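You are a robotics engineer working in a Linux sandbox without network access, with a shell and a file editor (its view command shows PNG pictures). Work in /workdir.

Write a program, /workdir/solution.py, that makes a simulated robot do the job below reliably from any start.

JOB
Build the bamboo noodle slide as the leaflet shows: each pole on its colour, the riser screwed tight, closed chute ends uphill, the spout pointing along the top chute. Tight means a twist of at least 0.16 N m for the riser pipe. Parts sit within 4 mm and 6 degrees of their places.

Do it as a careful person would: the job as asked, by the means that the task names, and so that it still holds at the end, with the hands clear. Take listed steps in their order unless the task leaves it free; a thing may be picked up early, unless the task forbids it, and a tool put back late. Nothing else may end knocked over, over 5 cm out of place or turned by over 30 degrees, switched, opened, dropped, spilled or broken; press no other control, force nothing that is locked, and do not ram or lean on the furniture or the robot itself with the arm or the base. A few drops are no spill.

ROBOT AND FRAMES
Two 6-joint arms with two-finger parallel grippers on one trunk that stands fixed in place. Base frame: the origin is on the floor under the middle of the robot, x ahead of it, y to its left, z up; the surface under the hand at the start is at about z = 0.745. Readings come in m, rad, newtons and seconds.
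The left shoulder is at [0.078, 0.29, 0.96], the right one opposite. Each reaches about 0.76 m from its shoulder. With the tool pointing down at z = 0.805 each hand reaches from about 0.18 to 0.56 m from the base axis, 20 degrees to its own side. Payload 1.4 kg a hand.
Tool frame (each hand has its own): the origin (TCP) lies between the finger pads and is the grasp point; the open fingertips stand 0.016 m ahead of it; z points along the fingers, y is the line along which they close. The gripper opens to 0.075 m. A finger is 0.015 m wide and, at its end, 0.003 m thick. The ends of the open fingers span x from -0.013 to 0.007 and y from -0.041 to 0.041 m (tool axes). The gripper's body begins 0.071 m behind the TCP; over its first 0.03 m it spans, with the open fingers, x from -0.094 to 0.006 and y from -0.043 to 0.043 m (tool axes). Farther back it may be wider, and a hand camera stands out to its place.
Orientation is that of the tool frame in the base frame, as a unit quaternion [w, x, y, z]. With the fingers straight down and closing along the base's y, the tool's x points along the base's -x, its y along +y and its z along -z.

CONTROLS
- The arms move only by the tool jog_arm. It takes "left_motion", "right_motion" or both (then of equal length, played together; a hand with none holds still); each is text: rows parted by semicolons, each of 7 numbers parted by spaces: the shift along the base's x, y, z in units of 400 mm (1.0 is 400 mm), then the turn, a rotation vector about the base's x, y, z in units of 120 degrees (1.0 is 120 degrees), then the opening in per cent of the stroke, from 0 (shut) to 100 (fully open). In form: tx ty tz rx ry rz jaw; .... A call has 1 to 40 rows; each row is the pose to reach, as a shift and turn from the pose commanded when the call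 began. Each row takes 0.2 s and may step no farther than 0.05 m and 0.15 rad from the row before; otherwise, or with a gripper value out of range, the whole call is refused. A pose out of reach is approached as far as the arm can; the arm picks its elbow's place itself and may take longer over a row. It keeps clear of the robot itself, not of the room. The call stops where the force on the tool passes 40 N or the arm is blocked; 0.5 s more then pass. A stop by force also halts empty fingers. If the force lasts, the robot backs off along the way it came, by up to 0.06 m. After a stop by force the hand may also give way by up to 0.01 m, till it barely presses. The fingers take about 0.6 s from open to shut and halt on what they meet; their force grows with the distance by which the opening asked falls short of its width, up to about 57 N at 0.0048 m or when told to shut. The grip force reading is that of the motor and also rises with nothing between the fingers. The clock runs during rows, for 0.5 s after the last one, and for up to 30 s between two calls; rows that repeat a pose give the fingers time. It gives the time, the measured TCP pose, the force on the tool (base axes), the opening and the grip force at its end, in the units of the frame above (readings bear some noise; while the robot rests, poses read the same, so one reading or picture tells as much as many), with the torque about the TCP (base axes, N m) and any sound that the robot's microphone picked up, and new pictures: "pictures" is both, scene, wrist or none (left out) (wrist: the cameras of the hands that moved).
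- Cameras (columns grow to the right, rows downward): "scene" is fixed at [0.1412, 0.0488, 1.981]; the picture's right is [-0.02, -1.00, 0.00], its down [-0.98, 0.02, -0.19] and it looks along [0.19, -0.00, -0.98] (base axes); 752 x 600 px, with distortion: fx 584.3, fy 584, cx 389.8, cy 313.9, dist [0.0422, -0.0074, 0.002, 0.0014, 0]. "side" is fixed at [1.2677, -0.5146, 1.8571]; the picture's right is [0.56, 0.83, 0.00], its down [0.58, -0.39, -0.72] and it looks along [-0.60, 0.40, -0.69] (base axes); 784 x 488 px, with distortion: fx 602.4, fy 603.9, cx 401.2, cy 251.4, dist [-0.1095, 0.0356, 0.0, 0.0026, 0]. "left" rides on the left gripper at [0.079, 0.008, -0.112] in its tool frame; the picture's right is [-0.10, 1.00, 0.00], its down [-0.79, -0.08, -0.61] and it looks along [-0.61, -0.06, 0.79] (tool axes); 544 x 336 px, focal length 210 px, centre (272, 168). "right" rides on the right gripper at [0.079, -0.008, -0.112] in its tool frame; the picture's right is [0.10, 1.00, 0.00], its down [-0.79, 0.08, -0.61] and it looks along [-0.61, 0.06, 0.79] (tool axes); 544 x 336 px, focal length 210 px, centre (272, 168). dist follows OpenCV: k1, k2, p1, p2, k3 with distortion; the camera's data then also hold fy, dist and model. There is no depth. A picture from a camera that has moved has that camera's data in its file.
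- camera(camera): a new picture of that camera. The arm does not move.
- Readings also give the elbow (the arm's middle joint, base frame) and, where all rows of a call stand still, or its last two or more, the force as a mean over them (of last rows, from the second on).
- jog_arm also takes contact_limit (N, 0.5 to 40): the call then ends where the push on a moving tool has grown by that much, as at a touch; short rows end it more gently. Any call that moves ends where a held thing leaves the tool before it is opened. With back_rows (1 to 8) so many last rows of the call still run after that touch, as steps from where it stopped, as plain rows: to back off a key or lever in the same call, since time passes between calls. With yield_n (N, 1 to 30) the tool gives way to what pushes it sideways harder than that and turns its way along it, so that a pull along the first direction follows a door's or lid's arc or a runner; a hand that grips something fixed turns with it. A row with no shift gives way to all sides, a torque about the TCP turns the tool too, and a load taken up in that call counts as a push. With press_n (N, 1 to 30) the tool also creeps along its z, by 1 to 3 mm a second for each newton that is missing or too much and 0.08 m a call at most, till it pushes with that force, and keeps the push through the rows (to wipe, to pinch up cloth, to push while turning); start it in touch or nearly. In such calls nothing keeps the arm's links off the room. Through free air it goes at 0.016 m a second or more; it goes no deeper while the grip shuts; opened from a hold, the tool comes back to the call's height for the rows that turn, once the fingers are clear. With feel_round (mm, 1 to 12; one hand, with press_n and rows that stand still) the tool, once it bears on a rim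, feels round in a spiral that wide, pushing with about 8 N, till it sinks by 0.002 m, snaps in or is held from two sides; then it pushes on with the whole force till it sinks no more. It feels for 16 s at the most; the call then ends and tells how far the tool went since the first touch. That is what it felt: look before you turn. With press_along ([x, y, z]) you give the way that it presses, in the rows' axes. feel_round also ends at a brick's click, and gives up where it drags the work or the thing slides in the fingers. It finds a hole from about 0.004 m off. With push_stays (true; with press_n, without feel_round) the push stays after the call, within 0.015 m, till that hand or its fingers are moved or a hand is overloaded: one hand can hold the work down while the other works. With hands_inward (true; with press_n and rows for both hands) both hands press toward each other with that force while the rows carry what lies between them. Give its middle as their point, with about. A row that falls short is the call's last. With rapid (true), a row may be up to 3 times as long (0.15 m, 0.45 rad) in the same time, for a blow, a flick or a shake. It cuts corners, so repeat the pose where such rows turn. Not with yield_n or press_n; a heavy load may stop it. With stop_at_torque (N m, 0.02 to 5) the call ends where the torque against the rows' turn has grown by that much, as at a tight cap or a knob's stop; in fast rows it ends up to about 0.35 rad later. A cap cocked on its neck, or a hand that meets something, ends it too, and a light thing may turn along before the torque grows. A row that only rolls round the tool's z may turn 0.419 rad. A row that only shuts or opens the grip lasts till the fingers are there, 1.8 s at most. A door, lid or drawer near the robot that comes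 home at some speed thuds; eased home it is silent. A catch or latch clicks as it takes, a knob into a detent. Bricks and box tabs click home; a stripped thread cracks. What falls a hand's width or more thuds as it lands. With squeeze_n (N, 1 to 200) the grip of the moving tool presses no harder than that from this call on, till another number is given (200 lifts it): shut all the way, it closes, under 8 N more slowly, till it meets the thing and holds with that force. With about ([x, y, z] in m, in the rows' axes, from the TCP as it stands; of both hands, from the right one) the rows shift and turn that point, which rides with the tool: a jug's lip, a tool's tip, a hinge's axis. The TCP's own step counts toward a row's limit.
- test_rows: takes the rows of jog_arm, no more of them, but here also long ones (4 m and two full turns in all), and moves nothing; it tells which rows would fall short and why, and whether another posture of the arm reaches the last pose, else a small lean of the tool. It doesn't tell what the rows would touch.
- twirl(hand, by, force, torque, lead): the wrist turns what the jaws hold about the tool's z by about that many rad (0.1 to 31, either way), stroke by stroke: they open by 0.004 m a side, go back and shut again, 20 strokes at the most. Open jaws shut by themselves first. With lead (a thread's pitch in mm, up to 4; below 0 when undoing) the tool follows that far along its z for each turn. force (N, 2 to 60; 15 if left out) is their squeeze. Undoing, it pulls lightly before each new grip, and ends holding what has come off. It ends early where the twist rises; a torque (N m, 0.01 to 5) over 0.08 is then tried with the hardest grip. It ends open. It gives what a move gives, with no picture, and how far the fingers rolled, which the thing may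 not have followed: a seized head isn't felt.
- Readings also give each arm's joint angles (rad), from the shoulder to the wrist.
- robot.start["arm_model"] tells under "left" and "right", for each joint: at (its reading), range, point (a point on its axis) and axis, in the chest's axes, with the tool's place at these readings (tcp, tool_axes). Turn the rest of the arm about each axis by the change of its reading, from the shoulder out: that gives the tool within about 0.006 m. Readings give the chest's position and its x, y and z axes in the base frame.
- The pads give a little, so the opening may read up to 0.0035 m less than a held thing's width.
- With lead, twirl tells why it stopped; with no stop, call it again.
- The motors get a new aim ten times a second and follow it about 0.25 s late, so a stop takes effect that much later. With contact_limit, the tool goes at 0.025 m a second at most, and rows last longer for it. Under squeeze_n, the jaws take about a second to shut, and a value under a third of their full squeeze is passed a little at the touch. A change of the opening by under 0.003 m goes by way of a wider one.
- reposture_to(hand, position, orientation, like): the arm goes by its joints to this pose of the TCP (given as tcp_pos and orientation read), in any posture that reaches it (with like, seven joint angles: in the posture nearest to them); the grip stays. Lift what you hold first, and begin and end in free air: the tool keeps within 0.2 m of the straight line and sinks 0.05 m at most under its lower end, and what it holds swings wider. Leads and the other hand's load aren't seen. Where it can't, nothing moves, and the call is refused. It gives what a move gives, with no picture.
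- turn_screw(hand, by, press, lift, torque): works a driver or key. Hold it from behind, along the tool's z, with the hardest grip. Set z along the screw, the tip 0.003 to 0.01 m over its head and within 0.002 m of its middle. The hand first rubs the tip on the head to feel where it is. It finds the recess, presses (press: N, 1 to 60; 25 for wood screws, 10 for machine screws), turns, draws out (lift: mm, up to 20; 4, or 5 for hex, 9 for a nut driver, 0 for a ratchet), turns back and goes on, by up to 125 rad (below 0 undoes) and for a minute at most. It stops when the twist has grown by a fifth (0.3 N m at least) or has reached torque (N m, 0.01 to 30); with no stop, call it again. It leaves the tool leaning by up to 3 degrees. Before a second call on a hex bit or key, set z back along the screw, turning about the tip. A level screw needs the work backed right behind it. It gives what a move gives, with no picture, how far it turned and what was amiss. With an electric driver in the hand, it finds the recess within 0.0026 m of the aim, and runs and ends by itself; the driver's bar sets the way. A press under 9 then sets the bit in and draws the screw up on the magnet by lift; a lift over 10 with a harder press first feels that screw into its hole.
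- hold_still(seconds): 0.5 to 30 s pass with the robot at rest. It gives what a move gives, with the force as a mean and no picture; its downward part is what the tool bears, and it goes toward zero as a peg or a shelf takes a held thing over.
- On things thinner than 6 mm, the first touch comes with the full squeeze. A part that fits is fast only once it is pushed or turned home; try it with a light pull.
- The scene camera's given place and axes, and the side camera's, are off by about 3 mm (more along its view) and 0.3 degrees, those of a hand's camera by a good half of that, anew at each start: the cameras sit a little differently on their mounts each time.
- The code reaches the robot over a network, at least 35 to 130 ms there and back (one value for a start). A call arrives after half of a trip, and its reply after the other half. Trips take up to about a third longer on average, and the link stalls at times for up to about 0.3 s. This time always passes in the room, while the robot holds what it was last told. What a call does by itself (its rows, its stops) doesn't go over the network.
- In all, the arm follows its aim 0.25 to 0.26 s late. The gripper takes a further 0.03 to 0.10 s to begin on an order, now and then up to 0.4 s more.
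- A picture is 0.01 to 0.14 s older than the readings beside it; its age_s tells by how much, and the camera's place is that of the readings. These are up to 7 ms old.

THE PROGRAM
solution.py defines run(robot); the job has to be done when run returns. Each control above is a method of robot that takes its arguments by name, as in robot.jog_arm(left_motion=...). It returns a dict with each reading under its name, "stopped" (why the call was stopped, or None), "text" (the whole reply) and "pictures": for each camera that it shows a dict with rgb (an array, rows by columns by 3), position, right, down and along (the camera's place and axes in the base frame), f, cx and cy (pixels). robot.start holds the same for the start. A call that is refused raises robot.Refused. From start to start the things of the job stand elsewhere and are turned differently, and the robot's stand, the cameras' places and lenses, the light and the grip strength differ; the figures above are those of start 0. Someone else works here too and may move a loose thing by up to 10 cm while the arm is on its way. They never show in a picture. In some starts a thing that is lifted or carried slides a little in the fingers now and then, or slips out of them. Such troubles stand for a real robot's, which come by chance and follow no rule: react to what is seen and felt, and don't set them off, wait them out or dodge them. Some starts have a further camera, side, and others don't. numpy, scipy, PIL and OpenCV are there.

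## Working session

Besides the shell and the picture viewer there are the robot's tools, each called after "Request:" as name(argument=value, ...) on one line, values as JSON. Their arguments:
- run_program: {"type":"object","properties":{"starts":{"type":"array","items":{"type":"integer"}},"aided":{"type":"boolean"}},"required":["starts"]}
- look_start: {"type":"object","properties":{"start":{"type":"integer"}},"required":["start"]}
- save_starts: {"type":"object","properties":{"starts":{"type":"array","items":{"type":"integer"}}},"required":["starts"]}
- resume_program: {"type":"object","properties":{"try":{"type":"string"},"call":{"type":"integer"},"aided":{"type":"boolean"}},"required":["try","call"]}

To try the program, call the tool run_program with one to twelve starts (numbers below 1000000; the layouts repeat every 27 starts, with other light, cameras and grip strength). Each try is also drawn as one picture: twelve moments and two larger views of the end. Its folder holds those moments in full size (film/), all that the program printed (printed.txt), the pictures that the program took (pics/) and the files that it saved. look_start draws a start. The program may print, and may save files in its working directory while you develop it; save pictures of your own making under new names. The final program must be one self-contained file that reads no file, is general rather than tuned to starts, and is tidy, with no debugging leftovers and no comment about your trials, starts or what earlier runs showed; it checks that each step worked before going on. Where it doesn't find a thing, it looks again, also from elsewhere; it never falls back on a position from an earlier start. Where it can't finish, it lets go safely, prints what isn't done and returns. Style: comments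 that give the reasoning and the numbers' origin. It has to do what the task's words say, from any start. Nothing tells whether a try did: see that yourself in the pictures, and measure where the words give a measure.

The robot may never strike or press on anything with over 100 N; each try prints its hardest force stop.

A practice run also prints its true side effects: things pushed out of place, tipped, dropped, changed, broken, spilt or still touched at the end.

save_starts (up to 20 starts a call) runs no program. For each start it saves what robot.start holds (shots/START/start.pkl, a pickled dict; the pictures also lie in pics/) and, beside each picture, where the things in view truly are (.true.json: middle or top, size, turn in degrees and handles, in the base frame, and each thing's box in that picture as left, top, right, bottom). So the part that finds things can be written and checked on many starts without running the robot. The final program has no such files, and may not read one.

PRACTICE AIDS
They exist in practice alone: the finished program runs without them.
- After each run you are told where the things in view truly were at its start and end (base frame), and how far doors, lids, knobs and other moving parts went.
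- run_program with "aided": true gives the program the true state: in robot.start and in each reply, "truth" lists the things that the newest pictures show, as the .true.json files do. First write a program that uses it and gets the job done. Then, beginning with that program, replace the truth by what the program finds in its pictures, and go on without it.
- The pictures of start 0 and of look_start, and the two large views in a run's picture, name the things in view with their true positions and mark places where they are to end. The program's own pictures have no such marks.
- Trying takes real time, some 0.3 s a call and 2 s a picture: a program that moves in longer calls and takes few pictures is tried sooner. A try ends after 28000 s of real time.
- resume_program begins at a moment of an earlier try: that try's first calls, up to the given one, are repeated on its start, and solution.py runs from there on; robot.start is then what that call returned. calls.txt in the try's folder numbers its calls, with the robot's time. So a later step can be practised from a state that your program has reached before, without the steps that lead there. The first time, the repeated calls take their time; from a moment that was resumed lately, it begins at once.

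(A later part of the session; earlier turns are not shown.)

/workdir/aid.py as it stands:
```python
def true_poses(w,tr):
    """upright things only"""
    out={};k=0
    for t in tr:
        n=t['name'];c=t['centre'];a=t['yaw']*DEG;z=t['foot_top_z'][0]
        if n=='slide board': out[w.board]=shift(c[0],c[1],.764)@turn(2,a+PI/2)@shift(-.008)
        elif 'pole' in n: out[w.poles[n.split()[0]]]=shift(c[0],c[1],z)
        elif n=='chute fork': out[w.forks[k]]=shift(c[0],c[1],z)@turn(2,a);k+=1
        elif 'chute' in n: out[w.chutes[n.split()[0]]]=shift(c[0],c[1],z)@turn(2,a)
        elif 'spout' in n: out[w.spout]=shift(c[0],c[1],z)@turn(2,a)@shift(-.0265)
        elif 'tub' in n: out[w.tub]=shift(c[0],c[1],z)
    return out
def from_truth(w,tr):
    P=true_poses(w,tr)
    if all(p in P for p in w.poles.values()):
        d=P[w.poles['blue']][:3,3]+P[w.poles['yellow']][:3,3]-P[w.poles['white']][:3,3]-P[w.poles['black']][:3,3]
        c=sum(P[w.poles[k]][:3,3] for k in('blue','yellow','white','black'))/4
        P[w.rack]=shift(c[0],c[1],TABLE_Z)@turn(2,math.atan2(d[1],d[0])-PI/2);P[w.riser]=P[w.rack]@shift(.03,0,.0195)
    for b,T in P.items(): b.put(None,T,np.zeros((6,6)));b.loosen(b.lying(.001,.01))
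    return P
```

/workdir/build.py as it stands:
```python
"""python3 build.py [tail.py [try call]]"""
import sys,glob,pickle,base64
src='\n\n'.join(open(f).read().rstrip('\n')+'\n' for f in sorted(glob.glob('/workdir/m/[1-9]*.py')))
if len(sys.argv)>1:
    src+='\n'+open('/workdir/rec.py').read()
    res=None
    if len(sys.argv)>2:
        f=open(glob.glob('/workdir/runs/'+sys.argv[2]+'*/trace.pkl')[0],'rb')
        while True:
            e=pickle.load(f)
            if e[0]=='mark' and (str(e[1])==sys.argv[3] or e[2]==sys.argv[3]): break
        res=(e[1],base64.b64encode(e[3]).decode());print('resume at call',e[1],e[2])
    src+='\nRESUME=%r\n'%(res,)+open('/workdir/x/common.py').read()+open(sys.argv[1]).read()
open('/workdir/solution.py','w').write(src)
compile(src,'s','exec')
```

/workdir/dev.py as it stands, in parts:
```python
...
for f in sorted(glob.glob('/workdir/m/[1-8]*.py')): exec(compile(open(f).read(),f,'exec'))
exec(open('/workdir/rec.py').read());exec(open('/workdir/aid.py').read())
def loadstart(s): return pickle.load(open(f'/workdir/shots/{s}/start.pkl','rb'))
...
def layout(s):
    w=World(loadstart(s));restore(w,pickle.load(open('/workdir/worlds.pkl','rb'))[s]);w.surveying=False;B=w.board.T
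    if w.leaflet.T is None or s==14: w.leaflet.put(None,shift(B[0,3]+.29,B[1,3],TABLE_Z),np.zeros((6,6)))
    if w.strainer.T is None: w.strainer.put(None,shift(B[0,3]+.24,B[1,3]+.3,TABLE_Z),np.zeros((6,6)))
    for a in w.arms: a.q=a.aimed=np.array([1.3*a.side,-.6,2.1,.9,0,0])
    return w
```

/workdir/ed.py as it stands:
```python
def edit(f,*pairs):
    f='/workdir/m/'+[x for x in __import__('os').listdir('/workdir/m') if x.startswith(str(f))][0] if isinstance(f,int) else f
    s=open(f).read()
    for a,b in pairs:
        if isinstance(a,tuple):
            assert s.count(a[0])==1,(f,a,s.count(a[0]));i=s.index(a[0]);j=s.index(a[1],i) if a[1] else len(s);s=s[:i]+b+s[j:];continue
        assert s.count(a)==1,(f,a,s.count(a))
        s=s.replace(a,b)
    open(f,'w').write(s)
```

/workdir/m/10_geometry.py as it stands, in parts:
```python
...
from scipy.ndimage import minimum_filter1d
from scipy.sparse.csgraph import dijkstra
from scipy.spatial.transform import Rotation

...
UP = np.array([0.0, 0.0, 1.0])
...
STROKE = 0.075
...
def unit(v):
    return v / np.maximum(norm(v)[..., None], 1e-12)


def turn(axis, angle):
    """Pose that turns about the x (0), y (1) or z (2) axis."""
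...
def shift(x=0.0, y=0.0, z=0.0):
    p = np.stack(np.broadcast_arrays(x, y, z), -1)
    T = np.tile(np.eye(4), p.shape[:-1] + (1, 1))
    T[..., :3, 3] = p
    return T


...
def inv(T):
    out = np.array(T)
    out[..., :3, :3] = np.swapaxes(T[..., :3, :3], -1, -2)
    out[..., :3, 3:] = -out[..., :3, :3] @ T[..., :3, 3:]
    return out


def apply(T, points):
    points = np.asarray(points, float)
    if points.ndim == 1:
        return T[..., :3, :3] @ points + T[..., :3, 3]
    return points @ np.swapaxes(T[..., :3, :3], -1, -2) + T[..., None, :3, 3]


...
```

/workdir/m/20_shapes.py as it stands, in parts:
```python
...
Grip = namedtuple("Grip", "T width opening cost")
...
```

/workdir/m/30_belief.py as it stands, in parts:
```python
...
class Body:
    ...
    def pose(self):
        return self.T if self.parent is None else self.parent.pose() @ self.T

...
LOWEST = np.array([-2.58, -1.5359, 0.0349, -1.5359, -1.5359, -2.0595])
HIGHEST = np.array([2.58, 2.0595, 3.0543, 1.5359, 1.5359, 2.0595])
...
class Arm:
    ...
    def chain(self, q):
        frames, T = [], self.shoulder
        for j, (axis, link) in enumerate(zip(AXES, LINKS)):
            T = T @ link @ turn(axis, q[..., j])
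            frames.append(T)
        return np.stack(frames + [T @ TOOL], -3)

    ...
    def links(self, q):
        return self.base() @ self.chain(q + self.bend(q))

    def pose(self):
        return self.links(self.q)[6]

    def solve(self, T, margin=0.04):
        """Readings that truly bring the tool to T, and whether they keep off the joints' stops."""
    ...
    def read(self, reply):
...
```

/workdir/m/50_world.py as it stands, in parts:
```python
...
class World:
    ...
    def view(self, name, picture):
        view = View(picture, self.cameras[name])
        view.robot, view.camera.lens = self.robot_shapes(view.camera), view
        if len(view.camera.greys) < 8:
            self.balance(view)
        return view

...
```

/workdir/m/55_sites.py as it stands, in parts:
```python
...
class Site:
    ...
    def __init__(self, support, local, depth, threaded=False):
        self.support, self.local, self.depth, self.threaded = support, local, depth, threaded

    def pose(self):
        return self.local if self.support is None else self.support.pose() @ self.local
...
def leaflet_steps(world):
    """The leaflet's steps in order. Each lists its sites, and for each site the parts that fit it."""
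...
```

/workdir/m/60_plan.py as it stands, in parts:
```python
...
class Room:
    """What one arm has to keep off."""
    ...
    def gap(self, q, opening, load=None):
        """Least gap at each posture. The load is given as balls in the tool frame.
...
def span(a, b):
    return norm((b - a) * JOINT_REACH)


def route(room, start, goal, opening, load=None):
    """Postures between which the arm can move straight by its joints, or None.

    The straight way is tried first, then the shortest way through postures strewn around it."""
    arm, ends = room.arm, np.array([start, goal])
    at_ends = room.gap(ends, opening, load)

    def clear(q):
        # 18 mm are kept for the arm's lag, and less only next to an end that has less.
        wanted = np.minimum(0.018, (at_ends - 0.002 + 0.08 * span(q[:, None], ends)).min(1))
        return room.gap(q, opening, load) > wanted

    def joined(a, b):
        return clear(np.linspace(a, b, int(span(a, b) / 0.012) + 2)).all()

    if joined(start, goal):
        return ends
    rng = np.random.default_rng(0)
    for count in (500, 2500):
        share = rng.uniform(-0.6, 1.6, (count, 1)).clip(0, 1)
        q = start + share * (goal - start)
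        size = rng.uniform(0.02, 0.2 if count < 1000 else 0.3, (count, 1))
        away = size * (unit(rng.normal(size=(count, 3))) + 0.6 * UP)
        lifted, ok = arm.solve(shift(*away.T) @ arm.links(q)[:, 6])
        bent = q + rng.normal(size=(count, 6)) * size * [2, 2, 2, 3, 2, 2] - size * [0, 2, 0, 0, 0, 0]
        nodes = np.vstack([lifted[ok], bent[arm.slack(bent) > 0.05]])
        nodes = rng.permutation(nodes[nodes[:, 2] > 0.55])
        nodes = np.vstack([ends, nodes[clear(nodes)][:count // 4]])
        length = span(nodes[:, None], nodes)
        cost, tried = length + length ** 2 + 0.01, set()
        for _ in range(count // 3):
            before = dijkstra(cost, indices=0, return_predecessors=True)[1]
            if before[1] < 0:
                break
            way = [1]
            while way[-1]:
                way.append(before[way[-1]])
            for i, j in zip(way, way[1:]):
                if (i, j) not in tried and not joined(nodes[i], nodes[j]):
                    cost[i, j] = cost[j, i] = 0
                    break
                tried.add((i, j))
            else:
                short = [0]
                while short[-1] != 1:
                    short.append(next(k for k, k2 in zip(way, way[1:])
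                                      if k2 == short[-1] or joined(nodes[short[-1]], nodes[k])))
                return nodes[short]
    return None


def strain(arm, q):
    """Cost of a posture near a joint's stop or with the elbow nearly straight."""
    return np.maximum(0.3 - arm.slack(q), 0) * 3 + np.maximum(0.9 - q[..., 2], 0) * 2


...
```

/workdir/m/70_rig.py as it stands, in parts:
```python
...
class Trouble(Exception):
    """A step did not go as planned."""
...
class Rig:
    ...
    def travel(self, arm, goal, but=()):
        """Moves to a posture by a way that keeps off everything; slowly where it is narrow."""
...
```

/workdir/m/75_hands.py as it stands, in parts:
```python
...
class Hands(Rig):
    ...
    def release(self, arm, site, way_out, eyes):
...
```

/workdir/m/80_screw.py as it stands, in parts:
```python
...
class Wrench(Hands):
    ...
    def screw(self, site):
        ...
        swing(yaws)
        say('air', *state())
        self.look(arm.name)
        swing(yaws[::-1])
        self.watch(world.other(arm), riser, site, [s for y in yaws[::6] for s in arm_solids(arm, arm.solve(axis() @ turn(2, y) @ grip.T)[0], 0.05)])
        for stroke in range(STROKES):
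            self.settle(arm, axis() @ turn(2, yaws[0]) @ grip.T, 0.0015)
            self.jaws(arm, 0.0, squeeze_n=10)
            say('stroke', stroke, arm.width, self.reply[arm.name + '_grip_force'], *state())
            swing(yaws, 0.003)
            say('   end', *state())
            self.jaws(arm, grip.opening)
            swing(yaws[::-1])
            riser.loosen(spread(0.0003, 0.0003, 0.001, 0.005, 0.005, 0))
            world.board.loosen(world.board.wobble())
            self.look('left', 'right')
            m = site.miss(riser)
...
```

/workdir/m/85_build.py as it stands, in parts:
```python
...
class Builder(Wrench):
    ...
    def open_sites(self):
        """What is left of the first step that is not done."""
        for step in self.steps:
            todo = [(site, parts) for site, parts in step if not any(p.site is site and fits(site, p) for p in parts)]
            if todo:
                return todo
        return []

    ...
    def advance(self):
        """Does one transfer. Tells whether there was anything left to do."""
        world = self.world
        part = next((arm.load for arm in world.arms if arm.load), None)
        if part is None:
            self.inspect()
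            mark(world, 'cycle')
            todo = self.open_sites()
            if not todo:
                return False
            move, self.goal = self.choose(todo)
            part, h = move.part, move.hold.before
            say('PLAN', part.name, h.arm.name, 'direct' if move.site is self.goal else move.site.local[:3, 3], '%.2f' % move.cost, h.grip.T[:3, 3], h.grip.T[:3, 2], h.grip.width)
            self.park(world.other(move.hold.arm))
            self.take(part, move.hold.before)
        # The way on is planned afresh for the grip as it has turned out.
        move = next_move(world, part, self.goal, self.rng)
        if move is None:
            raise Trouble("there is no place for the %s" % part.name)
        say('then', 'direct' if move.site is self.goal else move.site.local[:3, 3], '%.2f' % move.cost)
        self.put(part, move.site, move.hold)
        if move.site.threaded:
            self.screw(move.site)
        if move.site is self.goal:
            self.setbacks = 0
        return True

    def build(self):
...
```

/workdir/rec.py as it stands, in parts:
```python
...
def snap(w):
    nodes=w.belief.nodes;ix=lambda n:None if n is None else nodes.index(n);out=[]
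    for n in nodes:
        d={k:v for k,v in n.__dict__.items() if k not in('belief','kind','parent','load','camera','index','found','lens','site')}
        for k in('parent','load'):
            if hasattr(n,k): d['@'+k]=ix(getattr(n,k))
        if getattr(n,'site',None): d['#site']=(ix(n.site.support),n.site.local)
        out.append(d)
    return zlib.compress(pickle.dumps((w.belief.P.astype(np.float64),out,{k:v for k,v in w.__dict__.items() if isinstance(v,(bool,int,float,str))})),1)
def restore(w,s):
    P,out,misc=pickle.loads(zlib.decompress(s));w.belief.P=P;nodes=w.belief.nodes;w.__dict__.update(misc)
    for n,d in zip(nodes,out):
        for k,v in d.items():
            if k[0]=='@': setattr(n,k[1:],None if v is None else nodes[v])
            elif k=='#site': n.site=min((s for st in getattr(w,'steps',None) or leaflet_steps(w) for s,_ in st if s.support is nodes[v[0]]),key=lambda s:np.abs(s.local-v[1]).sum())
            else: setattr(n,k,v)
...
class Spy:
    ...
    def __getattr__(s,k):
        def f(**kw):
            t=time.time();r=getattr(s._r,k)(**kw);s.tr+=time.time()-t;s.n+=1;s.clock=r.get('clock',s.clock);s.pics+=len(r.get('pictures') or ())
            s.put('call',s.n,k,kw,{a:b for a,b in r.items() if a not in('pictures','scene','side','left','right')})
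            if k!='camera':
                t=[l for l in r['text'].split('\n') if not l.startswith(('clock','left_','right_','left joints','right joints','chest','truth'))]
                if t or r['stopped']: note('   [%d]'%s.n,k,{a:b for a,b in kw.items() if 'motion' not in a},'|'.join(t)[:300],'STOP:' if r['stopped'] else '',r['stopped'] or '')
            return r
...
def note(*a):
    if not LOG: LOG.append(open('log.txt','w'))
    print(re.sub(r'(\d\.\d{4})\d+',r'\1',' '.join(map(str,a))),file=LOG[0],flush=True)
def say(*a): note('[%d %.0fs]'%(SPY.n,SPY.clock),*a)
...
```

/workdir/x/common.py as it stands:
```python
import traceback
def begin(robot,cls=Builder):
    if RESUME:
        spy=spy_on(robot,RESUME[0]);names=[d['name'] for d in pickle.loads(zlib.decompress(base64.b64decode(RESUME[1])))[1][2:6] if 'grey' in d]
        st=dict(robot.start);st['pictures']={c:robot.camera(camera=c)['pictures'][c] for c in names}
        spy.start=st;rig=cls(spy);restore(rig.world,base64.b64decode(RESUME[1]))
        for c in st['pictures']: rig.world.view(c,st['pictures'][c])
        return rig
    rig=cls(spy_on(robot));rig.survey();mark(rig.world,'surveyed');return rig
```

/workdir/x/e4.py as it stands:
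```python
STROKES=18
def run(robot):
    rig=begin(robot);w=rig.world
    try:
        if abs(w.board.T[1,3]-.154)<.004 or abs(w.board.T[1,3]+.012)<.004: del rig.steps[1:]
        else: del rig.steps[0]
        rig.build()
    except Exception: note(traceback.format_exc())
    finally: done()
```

```bash
cd /workdir; cat runs/013_start3/log.txt; tail -12 runs/013_start0/log.txt
```

```text
[30 57s] missing ['fork']
[30 57s] MARK surveyed
[32 57s] inspect []
[32 57s] MARK cycle
[32 57s] PLAN yellow pole left direct 0.24 [-0.0034  0.      0.1828] [ 0.9659  0.     -0.2588] 0.03
[35 70s] pregrasp yellow pole [114.6914 128.    ] [-0.0006  0.     -0.0001 -0.0005 -0.0007 -0.0001]
[39 75s] at [-0.0007 -0.0008  0.0005 -0.0009  0.0004  0.0006] [-3.7  3.1 -0.6]
[40 76s] shut 0.0282 0.03 [-0.2   0.74  0.  ]
Traceback (most recent call last):
  File "solution.py", line 2192, in run
    rig.build()
    ~~~~~~~~~^^
  File "solution.py", line 2108, in build
    if not self.advance():
           ~~~~~~~~~~~~^^
  File "solution.py", line 2092, in advance
    self.take(part, move.hold.before)
    ~~~~~~~~~^^^^^^^^^^^^^^^^^^^^^^^^
  File "solution.py", line 1798, in take
    self.check_load(arm)
    ~~~~~~~~~~~~~~~^^^^^
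  File "solution.py", line 1746, in check_load
    views = self.look(arm.name, *others)
  File "solution.py", line 1631, in look
    return [self.world.observe(self.shoot(name)) for name in names]
            ~~~~~~~~~~~~~~~~~~^^^^^^^^^^^^^^^^^^
  File "solution.py", line 2165, in observe
    before=snap(w);v=old(w,view);SPY.put('look',SPY.n,view.camera.name,before,snap(w),{b.name+str(b.index.start):c for b,c in v.seen.items()});return v
  File "solution.py", line 2129, in snap
    return zlib.compress(pickle.dumps((w.belief.P.astype(np.float64),out,{k:v for k,v in w.__dict__.items() if isinstance(v,(bool,int,float,str))})),1)
                         ~~~~~~~~~~~~^^^^^^^^^^^^^^^^^^^^^^^^^^^^^^^^^^^^^^^^^^^^^^^^^^^^^^^^^^^^^^^^^^^^^^^^^^^^^^^^^^^^^^^^^^^^^^^^^^^^^^^^^^^^^^^
_pickle.PicklingError: Can't pickle <class '<run_path>.Grip'>: import of module '<run_path>' failed

[42 79s] real 80 s, robot calls 53 s, 20 pics
    views = self.look(arm.name, *others)
  File "solution.py", line 1631, in look
    return [self.world.observe(self.shoot(name)) for name in names]
            ~~~~~~~~~~~~~~~~~~^^^^^^^^^^^^^^^^^^
  File "solution.py", line 2165, in observe
    before=snap(w);v=old(w,view);SPY.put('look',SPY.n,view.camera.name,before,snap(w),{b.name+str(b.index.start):c for b,c in v.seen.items()});return v
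  File "solution.py", line 2129, in snap
    return zlib.compress(pickle.dumps((w.belief.P.astype(np.float64),out,{k:v for k,v in w.__dict__.items() if isinstance(v,(bool,int,float,str))})),1)
                         ~~~~~~~~~~~~^^^^^^^^^^^^^^^^^^^^^^^^^^^^^^^^^^^^^^^^^^^^^^^^^^^^^^^^^^^^^^^^^^^^^^^^^^^^^^^^^^^^^^^^^^^^^^^^^^^^^^^^^^^^^^^
_pickle.PicklingError: Can't pickle <class '<run_path>.Grip'>: import of module '<run_path>' failed

[41 79s] real 70 s, robot calls 54 s, 20 pics
```

```bash
cd /workdir; cat > t.py <<'E'
exec(open('ed.py').read())
edit('/workdir/rec.py',("        for k in('parent','load'):\n","        if d.get('grip') is not None: d['grip']=tuple(d['grip'])\n        for k in('parent','load'):\n"),
("            elif k=='#site'","            elif k=='grip' and v is not None: n.grip=Grip(*v)\n            elif k=='#site'"))
E
python3 t.py; cat > dry.py <<'E'
"""dry run: perfect kinematics, no pictures"""
exec(open('/workdir/dev.py').read())
import traceback
STROKES=2
class Fake:
    def __init__(s,st): s.start=st;s.n=0;s.clock=0;s.t0=time.time();s.tr=0;s.pics=0
    def put(s,*a): pass
class Blind:
    seen={}
class Dry(Builder):
    def look(s,*names): SPY.pics+=len(names);return [Blind() for n in names]
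    def jog(s,arm,postures,**o):
        assert np.isfinite(postures).all()
        SPY.n+=1;SPY.clock+=.7+.2*len(postures);arm.q=arm.aimed=np.array(postures[-1]);s.reply={arm.name+'_grip_force':0}
        room=Room(s.world,arm)
        arm.width=arm.opening or (arm.grip.width if arm.load else s.next_width)
        return False
    def take(s,part,hold): s.next_width=hold.grip.width;super().take(part,hold)
    def hunt(s,p): raise Trouble('hunt')
for s in map(int,sys.argv[1:]):
    st=loadstart(s);SPY=Fake(st);b=Dry(SPY);w=b.world=layout(s);b.steps=w.steps=leaflet_steps(w);lines=[]
    def note(*a): lines.append(re.sub(r'(\d\.\d{4})\d+',r'\1',' '.join(map(str,a))))
    import builtins;P=builtins.print;print=lambda *a:None
    for c in w.cameras: w.view(c,st['pictures'][c])
    for a in w.arms: a.load=None;a.opening=a.width=STROKE
    for t in w.things: t.site=None
    t=time.time()
    try: b.build()
    except Exception: P(traceback.format_exc())
    open('v/dry%d.txt'%s,'w').write('\n'.join(lines))
    P(s,'%ds cpu, %d calls %d s sim %d pics, %d transfers'%(time.time()-t,SPY.n,SPY.clock,SPY.pics,sum('RESULT' in l for l in lines)),'left:',[p[0].name for _,p in b.open_sites()],[l for l in lines if 'TROUBLE' in l],flush=True)
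E
export OMP_NUM_THREADS=1; python3 dry.py 0 1 & python3 dry.py 3 4; wait
```

```text
Still running in the background as job /tmp/bash_jobs.1000/3b812aae3c08 (pid 4240).
```

```bash
cd /workdir; cat /tmp/bash_jobs.1000/3b812aae3c08/stdout /tmp/bash_jobs.1000/3b812aae3c08/stderr; kill -- -4240; export OMP_NUM_THREADS=1; sed -i "s/    try: b.build()/    import signal;signal.signal(signal.SIGALRM,lambda *a:1\/0);signal.alarm(200)\n    try: b.build()/" dry.py; python3 dry.py 3; tail -20 v/dry3.txt
```

```text
Traceback (most recent call last):
  File "/workdir/dry.py", line 29, in <module>
    try: b.build()
         ~~~~~~~^^
  File "/workdir/m/85_build.py", line 147, in build
    if not self.advance():
           ~~~~~~~~~~~~^^
  File "/workdir/m/85_build.py", line 127, in advance
    move, self.goal = self.choose(todo)
                      ~~~~~~~~~~~^^^^^^
  File "/workdir/m/85_build.py", line 111, in choose
    moves = [m for p in free for m in [next_move(world, p, site, self.rng, whim, direct)] if m]
                                       ~~~~~~~~~^^^^^^^^^^^^^^^^^^^^^^^^^^^^^^^^^^^^^^^^
  File "/workdir/m/60_plan.py", line 275, in next_move
    moves = [Move(hold.cost, part, goal, hold) for hold in holds(world, part, goal, taken)[:1]]
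                                                           ~~~~~^^^^^^^^^^^^^^^^^^^^^^^^^^
  File "/workdir/m/60_plan.py", line 219, in holds
    free = np.array([sweep([way * share for share in (0.3, 0.65, 1)])[0] for way in ways])
                     ~~~~~^^^^^^^^^^^^^^^^^^^^^^^^^^^^^^^^^^^^^^^^^^^
  File "/workdir/m/60_plan.py", line 216, in sweep
    return np.where(fine.all(0), room.gap(postures, opening).min(0), -1), postures[-1]
                                 ~~~~~~~~^^^^^^^^^^^^^^^^^^^
  File "/workdir/m/60_plan.py", line 74, in gap
    balls = hand_balls(0.0)
  File "/workdir/m/30_belief.py", line 126, in hand_balls
    return np.vstack([finger, finger * [1, -1, 1, 1], PALM_BALLS] + [beads(*r[1:]) for r in RODS if r[0] == 6])
                                                                     ~~~~~^^^^^^^^
  File "/workdir/m/20_shapes.py", line 126, in beads
    return np.c_[np.linspace(a, b, n), np.full(n, r)]
                 ~~~~~~~~~~~^^^^^^^^^
  File "/workdir/dry.py", line 28, in <lambda>
    import signal;signal.signal(signal.SIGALRM,lambda *a:1/0);signal.alarm(200)
                                                         ~^~
ZeroDivisionError: division by zero

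3 200s cpu, 6570 calls 15911 s sim 5527 pics, 345 transfers left: ['yellow pole', 'black pole', 'blue pole', 'white pole', 'red pole'] []
[6551 15865s] inspect []
[6551 15865s] MARK cycle
[6551 15865s] PLAN yellow pole left direct 0.05 [-0.0035  0.      0.1847] [ 0.7071  0.     -0.7071] 0.03
[6552 15872s] pregrasp yellow pole [0 0] [0. 0. 0. 0. 0. 0.]
[6555 15876s] at [ 0.  0.  0. -0.  0.  0.] [ 0.2  0.9 -0.5]
[6556 15877s] shut 0.03 0.03 [ 0.2  0.9 -0.5]
[6557 15880s] load yellow pole [-0.  0. -0. -0. -0. -0.] [0 0] 0.03
[6557 15880s] then direct 0.00
[6558 15881s] load yellow pole [-0.  0. -0. -0. -0. -0.] [0 0] 0.03
[6559 15882s] watch 12 [0.0014] 0.0317
[6560 15888s] load yellow pole [-0.  0. -0. -0. -0. -0.] [0 0] 0.03
[6562 15890s]  step [-0.0003  0.0002 30.4999]
[6563 15890s]  step [-0.0003  0.0002 27.9999]
[6563 15890s] hover [ 0. -0.] [20.5519 23.3372 14.7621]
[6564 15893s]  first [-0.0003  0.0002 14.9999] [ 0.2  0.9 -0.5]
[6565 15895s] load yellow pole [-0.  0. -0. -0. -0. -0.] [0 0] 0.03
[6565 15895s]  down [-0.0003  0.0002 -6.0001] [ 0.2  0.9 -0.5]
[6568 15899s] RESULT yellow pole site [-0.0003  0.0002 -6.0001] [ 0.  0. -0.] [0 0] True
[6570 15911s] inspect []
[6570 15911s] MARK cycle
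```

```bash
cd /workdir; cat > t.py <<'E'
exec(open('ed.py').read())
edit('/workdir/dry.py',("    def hunt(","    def release(s,arm,site,*a):\n        p=arm.load;super().release(arm,site,*a);p.put(site.support,site.pose(),np.zeros((6,6)))\n    def hunt("))
edit(55,("""        self.support, self.local, self.depth, self.threaded = support, local, depth, threaded
""","""        self.support, self.local, self.depth, self.threaded = support, local, depth, threaded
        self.tries = 0
"""))
edit(85,("""        self.put(part, move.site, move.hold)
""","""        self.goal.tries += 1
        self.put(part, move.site, move.hold)
"""),("""            if not todo:
                return False
""","""            if not todo or todo[0][0].tries > 5:
                return False
"""))
E
python3 t.py; export OMP_NUM_THREADS=1; python3 dry.py 0 1 & python3 dry.py 3 4; wait
```

```text
3 36s cpu, 247 calls 672 s sim 198 pics, 12 transfers left: ['strainer'] ['[247 672s] TROUBLE the left arm finds no free way', '[247 672s] TROUBLE the left arm finds no free way', '[247 672s] TROUBLE the left arm finds no free way', '[247 672s] TROUBLE the left arm finds no free way']
0 40s cpu, 268 calls 739 s sim 218 pics, 13 transfers left: ['medium chute'] ['[268 740s] TROUBLE the left arm finds no free way', '[268 740s] TROUBLE the left arm finds no free way', '[268 740s] TROUBLE the left arm finds no free way', '[268 740s] TROUBLE the left arm finds no free way']
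4 38s cpu, 270 calls 728 s sim 218 pics, 13 transfers left: ['medium chute'] ['[270 728s] TROUBLE the left arm finds no free way', '[270 728s] TROUBLE the left arm finds no free way', '[270 728s] TROUBLE the left arm finds no free way', '[270 728s] TROUBLE the left arm finds no free way']
1 40s cpu, 250 calls 663 s sim 198 pics, 12 transfers left: ['strainer'] ['[250 664s] TROUBLE the left arm finds no free way', '[250 664s] TROUBLE the left arm finds no free way', '[250 664s] TROUBLE the left arm finds no free way', '[250 664s] TROUBLE the left arm finds no free way']
```

```bash
cd /workdir; tail -8 v/dry3.txt; cat > t2.py <<'E'
src=open('dry.py').read()
src=src.replace("    def hunt(","""    def travel(s,arm,goal,but=()):
        try: super().travel(arm,goal,but)
        except Trouble:
            room=Room(s.world,arm);e=np.array([arm.aimed,goal]);P(e,room.gap(e,arm.opening),arm.opening,arm.load,room.gap(np.linspace(*e,30),arm.opening).round(3),arm.links(goal)[6]);pickle.dump((snap(s.world),e),open('v/fail.pkl','wb'));raise KeyError
    def hunt(""")
exec(src)
E
export OMP_NUM_THREADS=1; python3 t2.py 3 2>&1 | head -30
```

```text
[247 672s] then direct 0.01
[247 672s] TROUBLE the left arm finds no free way
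[247 672s] then direct 0.01
[247 672s] TROUBLE the left arm finds no free way
[247 672s] then direct 0.01
[247 672s] TROUBLE the left arm finds no free way
[247 672s] then direct 0.01
[247 672s] TROUBLE the left arm finds no free way[[ 0.3042  0.889   1.1325  1.1115 -0.     -1.5284]
 [-0.0486 -0.2041  2.464   0.878   0.     -1.1133]] [0.04 0.04] 0.0 <__main__.Body object at 0x7fd49aae22b0> [ 0.04   0.04   0.04   0.04   0.04   0.033  0.024  0.013  0.002 -0.006 -0.012 -0.018 -0.023 -0.023 -0.023 -0.031 -0.024 -0.017 -0.015 -0.023 -0.027 -0.026 -0.021 -0.012
 -0.005  0.004  0.014  0.024  0.034  0.04 ] [[-0.4848 -0.8746 -0.      0.2322]
 [-0.8746  0.4848 -0.      0.2521]
 [ 0.      0.     -1.      0.868 ]
 [ 0.      0.      0.      1.    ]]
Traceback (most recent call last):
  File "<string>", line 22, in travel
  File "/workdir/m/70_rig.py", line 110, in travel
    raise Trouble("the %s arm finds no free way" % arm.name)
Trouble: the left arm finds no free way

During handling of the above exception, another exception occurred:

Traceback (most recent call last):
  File "<string>", line 35, in <module>
  File "/workdir/m/85_build.py", line 148, in build
    if not self.advance():
           ~~~~~~~~~~~~^^
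  File "/workdir/m/85_build.py", line 138, in advance
    self.put(part, move.site, move.hold)
    ~~~~~~~~^^^^^^^^^^^^^^^^^^^^^^^^^^^^
  File "/workdir/m/75_hands.py", line 104, in put
    self.travel(arm, q)
    ~~~~~~~~~~~^^^^^^^^
  File "<string>", line 24, in travel
KeyError

3 15s cpu, 247 calls 672 s sim 198 pics, 12 transfers left: ['strainer'] []
```

```bash
cd /workdir; cat > t.py <<'E'
exec(open('ed.py').read())
edit(60,(("def route(room","def strain("),'''def route(room, start, goal, opening, load=None):
    """Postures between which the arm can move straight by its joints, or None.

    Where the straight way is barred, a tree of free moves is grown from each end until they meet."""
    arm, ends, rng = room.arm, np.array([start, goal]), np.random.default_rng(0)
    at_ends = room.gap(ends, opening, load)

    def free_part(a, b):
        """The postures from a toward b, as far as they are free, and whether that is all the way."""
        q = np.linspace(a, b, int(span(a, b) / 0.012) + 2)[1:]
        # 18 mm are kept for the arm's lag, and less only next to an end that has less.
        wanted = np.minimum(0.018, (at_ends - 0.002 + 0.08 * span(q[:, None], ends)).min(1))
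        # Over the shoulder's own axis the first joint would be left to chance.
        wrist = apply(inv(arm.shoulder @ turn(2, q[:, 0])) @ arm.chain(q)[:, 4], np.zeros(3))
        n = np.cumprod((room.gap(q, opening, load) > wanted) & (wrist[:, 0] > 0.06)).sum()
        return q[:n], n == len(q)

    def grow(tree, target):
        stem = tree[span(np.array([branch[-1] for branch in tree]), target).argmin()]
        q, reached = free_part(stem[-1], target)
        tree += [stem + [node] for node in q[::-5][::-1]]
        return reached and tree[-1]

    def somewhere(size):
        q = start + rng.uniform(-0.5, 1.5, 6 if rng.random() < 0.5 else 1).clip(0, 1) * (goal - start)
        lifted, ok = arm.solve(shift(*size * (unit(rng.normal(size=3)) + 0.6 * UP)) @ arm.links(q)[6])
        q = lifted if ok and rng.random() < 0.5 else q + rng.normal(size=6) * size * [2, 2, 2, 3, 2, 2]
        return q.clip(np.maximum(LOWEST, [-9, -9, 0.5, -9, -9, -9]) + 0.1, HIGHEST - 0.1)

    if free_part(start, goal)[1]:
        return ends
    trees = [[start]], [[goal]]
    for k in range(1200):
        grow(trees[k % 2], somewhere(rng.uniform(0.02, min(0.1 + k / 400, 0.35))))
        met = grow(trees[1 - k % 2], trees[k % 2][-1][-1])
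        if met:
            break
    else:
        return None
    way = trees[0][-1] + trees[1][-1][-2::-1]
    for _ in range(40):
        i, j = np.sort(rng.integers(len(way) - 1, size=2))
        a, b = (way[n] + rng.random() * (way[n + 1] - way[n]) for n in (i, j))
        if i < j and free_part(a, b)[1]:
            way[i + 1:j + 1] = a, b
    short, i = [start], 0
    while i < len(way) - 1:
        i = next(j for j in range(len(way) - 1, i, -1) if j == i + 1 or free_part(way[i], way[j])[1])
        short.append(way[i])
    return np.array(short)


'''))
edit(10,("from scipy.sparse.csgraph import dijkstra\n",""))
E
python3 t.py; export OMP_NUM_THREADS=1; python3 dry.py 0 1 6 & python3 dry.py 3 4 7; wait
```

```text
0 14s cpu, 370 calls 994 s sim 293 pics, 19 transfers left: [] []
3 16s cpu, 355 calls 954 s sim 282 pics, 18 transfers left: [] []
1 18s cpu, 384 calls 1002 s sim 292 pics, 20 transfers left: [] []
4 32s cpu, 411 calls 1083 s sim 314 pics, 22 transfers left: [] ['[372 981s] TROUBLE there is no place for the spout']
7 37s cpu, 435 calls 1152 s sim 324 pics, 24 transfers left: [] []
6 66s cpu, 443 calls 1182 s sim 320 pics, 25 transfers left: ['spout'] ['[417 1123s] TROUBLE no hand can bring the spout to its place']
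```

```bash
cd /workdir; python3 build.py x/e4.py
```

```text
(no output)
```

Request:
run_program(starts=[0,8,1,3,4])

```text
start 0: the program ran to its end; ended at 122 s after 66 calls; force stops 0; side effects: none; picture: runs/014_start0/film.png
truly, at the start (base frame, m): slide board middle [0.337, 0.154, 0.803], turned -89.0 degrees; medium chute middle [0.321, 0.507, 0.757], turned -180.0 degrees; short chute middle [0.284, 0.43, 0.757], turned 180.0 degrees; long chute middle [0.385, 0.608, 0.757], turned -167.0 degrees; red banded pole middle [0.471, -0.193, 0.808], turned -92.0 degrees; chute fork middle [0.517, 0.091, 0.765], turned -1.0 degrees; blue banded pole middle [0.473, -0.133, 0.836], turned -92.0 degrees; chute fork middle [0.544, -0.011, 0.765], turned -179.0 degrees; white banded pole middle [0.47, -0.253, 0.831], turned -92.0 degrees; chute fork middle [0.46, -0.321, 0.765], turned 99.0 degrees; yellow banded pole middle [0.533, -0.135, 0.87], turned -92.0 degrees; chute fork middle [0.659, -0.133, 0.765], turned 151.0 degrees; black banded pole middle [0.53, -0.254, 0.859], turned -92.0 degrees; chute fork middle [0.379, -0.279, 0.765], turned 1.0 degrees; bamboo spout middle [0.258, -0.317, 0.762], turned -11.0 degrees; wooden tub middle [0.271, -0.165, 0.769], turned -93.0 degrees
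truly, at the end (base frame, m): slide board middle [0.337, 0.154, 0.803], turned -88.0 degrees; medium chute middle [0.321, 0.507, 0.757], turned -180.0 degrees; short chute middle [0.284, 0.43, 0.757], turned 180.0 degrees; long chute middle [0.385, 0.608, 0.757], turned -167.0 degrees; red banded pole middle [0.471, -0.193, 0.808], turned -92.0 degrees; chute fork middle [0.517, 0.091, 0.765], turned -1.0 degrees; blue banded pole middle [0.473, -0.133, 0.836], turned -92.0 degrees; chute fork middle [0.544, -0.011, 0.765], turned -179.0 degrees; white banded pole middle [0.47, -0.253, 0.831], turned -92.0 degrees; chute fork middle [0.46, -0.321, 0.765], turned 99.0 degrees; yellow banded pole middle [0.533, -0.135, 0.87], turned -92.0 degrees; chute fork middle [0.659, -0.133, 0.765], turned 151.0 degrees; black banded pole middle [0.53, -0.254, 0.859], turned -92.0 degrees; chute fork middle [0.379, -0.279, 0.765], turned 1.0 degrees; bamboo spout middle [0.258, -0.317, 0.762], turned -11.0 degrees; wooden tub middle [0.271, -0.165, 0.769], turned -93.0 degrees

start 8: the program ran to its end; ended at 133 s after 65 calls; force stops 0; side effects: none; picture: runs/014_start8/film.png
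truly, at the start (base frame, m): slide board middle [0.338, -0.012, 0.803], turned -90.0 degrees; medium chute middle [0.363, 0.359, 0.757], turned -179.0 degrees; short chute middle [0.293, 0.268, 0.757], turned -172.0 degrees; long chute middle [0.335, 0.484, 0.757], turned -169.0 degrees; red banded pole middle [0.506, -0.329, 0.808], turned -89.0 degrees; chute fork middle [0.525, -0.475, 0.765], turned 41.0 degrees; blue banded pole middle [0.505, -0.269, 0.836], turned -89.0 degrees; chute fork middle [0.547, -0.066, 0.765], turned -36.0 degrees; white banded pole middle [0.506, -0.389, 0.831], turned -89.0 degrees; chute fork middle [0.679, -0.279, 0.765], turned 103.0 degrees; yellow banded pole middle [0.565, -0.268, 0.87], turned -89.0 degrees; chute fork middle [0.388, -0.277, 0.765], turned -88.0 degrees; black banded pole middle [0.566, -0.388, 0.859], turned -89.0 degrees; chute fork middle [0.356, -0.485, 0.765], turned -80.0 degrees; bamboo spout middle [0.43, -0.391, 0.762], turned -60.0 degrees; wooden tub middle [0.258, -0.319, 0.769], turned -93.0 degrees
truly, at the end (base frame, m): slide board middle [0.337, -0.011, 0.803], turned -90.0 degrees; medium chute middle [0.363, 0.359, 0.757], turned -179.0 degrees; short chute middle [0.293, 0.268, 0.757], turned -172.0 degrees; long chute middle [0.335, 0.484, 0.757], turned -169.0 degrees; red banded pole middle [0.506, -0.329, 0.808], turned -89.0 degrees; chute fork middle [0.525, -0.475, 0.765], turned 41.0 degrees; blue banded pole middle [0.505, -0.269, 0.836], turned -89.0 degrees; chute fork middle [0.547, -0.066, 0.765], turned -36.0 degrees; white banded pole middle [0.506, -0.389, 0.831], turned -89.0 degrees; chute fork middle [0.679, -0.279, 0.765], turned 103.0 degrees; yellow banded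 pole middle [0.565, -0.268, 0.87], turned -89.0 degrees; chute fork middle [0.388, -0.277, 0.765], turned -88.0 degrees; black banded pole middle [0.566, -0.388, 0.859], turned -89.0 degrees; chute fork middle [0.356, -0.485, 0.765], turned -80.0 degrees; bamboo spout middle [0.43, -0.391, 0.762], turned -60.0 degrees; wooden tub middle [0.258, -0.319, 0.769], turned -93.0 degrees

start 1: the program ran to its end; ended at 424 s after 283 calls; force stops 0; side effects: fl pole0 is still touched; picture: runs/014_start1/film.png
truly, at the start (base frame, m): slide board middle [0.283, 0.088, 0.803], turned -91.0 degrees; medium chute middle [0.317, 0.458, 0.757], turned -180.0 degrees; short chute middle [0.25, 0.366, 0.757], turned 175.0 degrees; long chute middle [0.387, 0.551, 0.757], turned -170.0 degrees; red banded pole middle [0.432, -0.234, 0.808], turned -96.0 degrees; chute fork middle [0.473, 0.028, 0.765], turned 144.0 degrees; blue banded pole middle [0.439, -0.174, 0.836], turned -96.0 degrees; chute fork middle [0.343, -0.353, 0.765], turned -15.0 degrees; white banded pole middle [0.426, -0.293, 0.831], turned -96.0 degrees; chute fork middle [0.599, -0.255, 0.765], turned 3.0 degrees; yellow banded pole middle [0.499, -0.181, 0.87], turned -96.0 degrees; chute fork middle [0.342, -0.273, 0.765], turned -108.0 degrees; black banded pole middle [0.485, -0.3, 0.859], turned -96.0 degrees; chute fork middle [0.449, -0.376, 0.765], turned -103.0 degrees; bamboo spout middle [0.208, -0.339, 0.762], turned 11.0 degrees; wooden tub middle [0.204, -0.216, 0.769], turned -91.0 degrees
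truly, at the end (base frame, m): slide board middle [0.283, 0.088, 0.803], turned -91.0 degrees; medium chute middle [0.317, 0.458, 0.757], turned -180.0 degrees; short chute middle [0.25, 0.366, 0.757], turned 175.0 degrees; long chute middle [0.387, 0.551, 0.757], turned -170.0 degrees; red banded pole middle [0.193, -0.049, 0.808], turned -106.0 degrees; chute fork middle [0.473, 0.028, 0.765], turned 144.0 degrees; blue banded pole middle [0.355, -0.069, 0.836], turned -16.0 degrees; chute fork middle [0.343, -0.353, 0.765], turned -15.0 degrees; white banded pole middle [0.266, -0.066, 0.831], turned -91.0 degrees; chute fork middle [0.599, -0.255, 0.765], turned 3.0 degrees; yellow banded pole middle [0.365, 0.185, 0.87], turned -16.0 degrees; chute fork middle [0.342, -0.273, 0.765], turned -108.0 degrees; black banded pole middle [0.361, 0.016, 0.859], turned -166.0 degrees; chute fork middle [0.449, -0.376, 0.765], turned -103.0 degrees; bamboo spout middle [0.208, -0.339, 0.762], turned 11.0 degrees; wooden tub middle [0.204, -0.216, 0.769], turned -91.0 degrees
the red pole is not seen in the hand
the red pole is not seen in the hand
the red pole is not seen in the hand
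the red pole is not seen in the hand

start 3: the program ran to its end; ended at 1178 s after 737 calls; force stops 0; side effects: none; picture: runs/014_start3/film.png
truly, at the start (base frame, m): slide board middle [0.349, 0.117, 0.803], turned -89.0 degrees; medium chute middle [0.36, 0.455, 0.757], turned -180.0 degrees; short chute middle [0.305, 0.37, 0.757], turned -180.0 degrees; long chute middle [0.372, 0.551, 0.757], turned 169.0 degrees; red banded pole middle [0.475, -0.23, 0.808], turned -90.0 degrees; chute fork middle [0.609, -0.362, 0.765], turned -166.0 degrees; blue banded pole middle [0.475, -0.17, 0.836], turned -90.0 degrees; chute fork middle [0.554, -0.085, 0.765], turned -144.0 degrees; white banded pole middle [0.475, -0.29, 0.831], turned -90.0 degrees; chute fork middle [0.67, -0.153, 0.765], turned -67.0 degrees; yellow banded pole middle [0.535, -0.17, 0.87], turned -90.0 degrees; chute fork middle [0.42, -0.182, 0.765], turned 4.0 degrees; black banded pole middle [0.535, -0.29, 0.859], turned -90.0 degrees; chute fork middle [0.665, -0.217, 0.765], turned 80.0 degrees; bamboo spout middle [0.281, -0.385, 0.762], turned -14.0 degrees; wooden tub middle [0.299, -0.263, 0.769], turned -84.0 degrees
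truly, at the end (base frame, m): slide board middle [0.349, 0.117, 0.803], turned -89.0 degrees; medium chute middle [0.263, 0.062, 0.859], turned 91.0 degrees; short chute middle [0.367, -0.038, 0.919], turned -179.0 degrees; long chute middle [0.428, 0.117, 0.981], turned -89.0 degrees; red banded pole middle [0.265, -0.022, 0.808], turned -15.0 degrees; chute fork middle [0.265, -0.022, 0.858], turned -90.0 degrees; blue banded pole middle [0.427, -0.037, 0.836], turned 16.0 degrees; chute fork middle [0.428, 0.216, 0.981], turned -89.0 degrees; white banded pole middle [0.337, -0.038, 0.831], turned -119.0 degrees; chute fork middle [0.43, 0.047, 0.961], turned -90.0 degrees; yellow banded pole middle [0.428, 0.216, 0.87], turned -15.0 degrees; chute fork middle [0.427, -0.036, 0.915], turned 1.0 degrees; black banded pole middle [0.43, 0.047, 0.859], turned -149.0 degrees; chute fork middle [0.336, -0.038, 0.904], turned -179.0 degrees; bamboo spout middle [0.291, -0.19, 0.762], turned -74.0 degrees; wooden tub middle [0.289, 0.224, 0.789], turned -82.0 degrees
the fork is not where it was

start 4: the program ran to its end; ended at 1034 s after 636 calls; force stops 0; side effects: fl chute top is still touched; picture: runs/014_start4/film.png
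truly, at the start (base frame, m): slide board middle [0.336, 0.008, 0.803], turned -86.0 degrees; medium chute middle [0.36, 0.355, 0.757], turned -180.0 degrees; short chute middle [0.29, 0.28, 0.757], turned 180.0 degrees; long chute middle [0.456, 0.478, 0.757], turned -160.0 degrees; red banded pole middle [0.508, -0.326, 0.808], turned -91.0 degrees; chute fork middle [0.528, -0.067, 0.765], turned -155.0 degrees; blue banded pole middle [0.509, -0.266, 0.836], turned -91.0 degrees; chute fork middle [0.397, -0.258, 0.765], turned -127.0 degrees; white banded pole middle [0.507, -0.386, 0.831], turned -91.0 degrees; chute fork middle [0.427, -0.342, 0.765], turned -66.0 degrees; yellow banded pole middle [0.569, -0.267, 0.87], turned -91.0 degrees; chute fork middle [0.4, -0.419, 0.765], turned 136.0 degrees; black banded pole middle [0.567, -0.387, 0.859], turned -91.0 degrees; chute fork middle [0.606, -0.459, 0.765], turned 68.0 degrees; bamboo spout middle [0.256, -0.44, 0.762], turned 169.0 degrees; wooden tub middle [0.257, -0.305, 0.769], turned -86.0 degrees
truly, at the end (base frame, m): slide board middle [0.336, 0.008, 0.803], turned -86.0 degrees; medium chute middle [0.256, -0.055, 0.86], turned -86.0 degrees; short chute middle [0.365, -0.147, 0.919], turned -176.0 degrees; long chute middle [0.523, 0.215, 0.797], turned -89.0 degrees; red banded pole middle [0.261, -0.136, 0.808], turned -11.0 degrees; chute fork middle [0.409, 0.112, 0.981], turned -85.0 degrees; blue banded pole middle [0.423, -0.141, 0.836], turned 19.0 degrees; chute fork middle [0.334, -0.148, 0.904], turned 4.0 degrees; white banded pole middle [0.334, -0.148, 0.831], turned -101.0 degrees; chute fork middle [0.423, -0.141, 0.915], turned 4.0 degrees; yellow banded pole middle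 [0.409, 0.112, 0.87], turned -26.0 degrees; chute fork middle [0.422, -0.056, 0.961], turned 95.0 degrees; black banded pole middle [0.421, -0.057, 0.859], turned -131.0 degrees; chute fork middle [0.261, -0.136, 0.858], turned 94.0 degrees; bamboo spout middle [0.256, -0.44, 0.762], turned 169.0 degrees; wooden tub middle [0.269, 0.112, 0.789], turned -172.0 degrees
the black pole is not seen in the hand
the strainer is not seen in the hand
there is no place for the long chute
there is no place for the long chute
there is no place for the long chute
there is no place for the long chute
```

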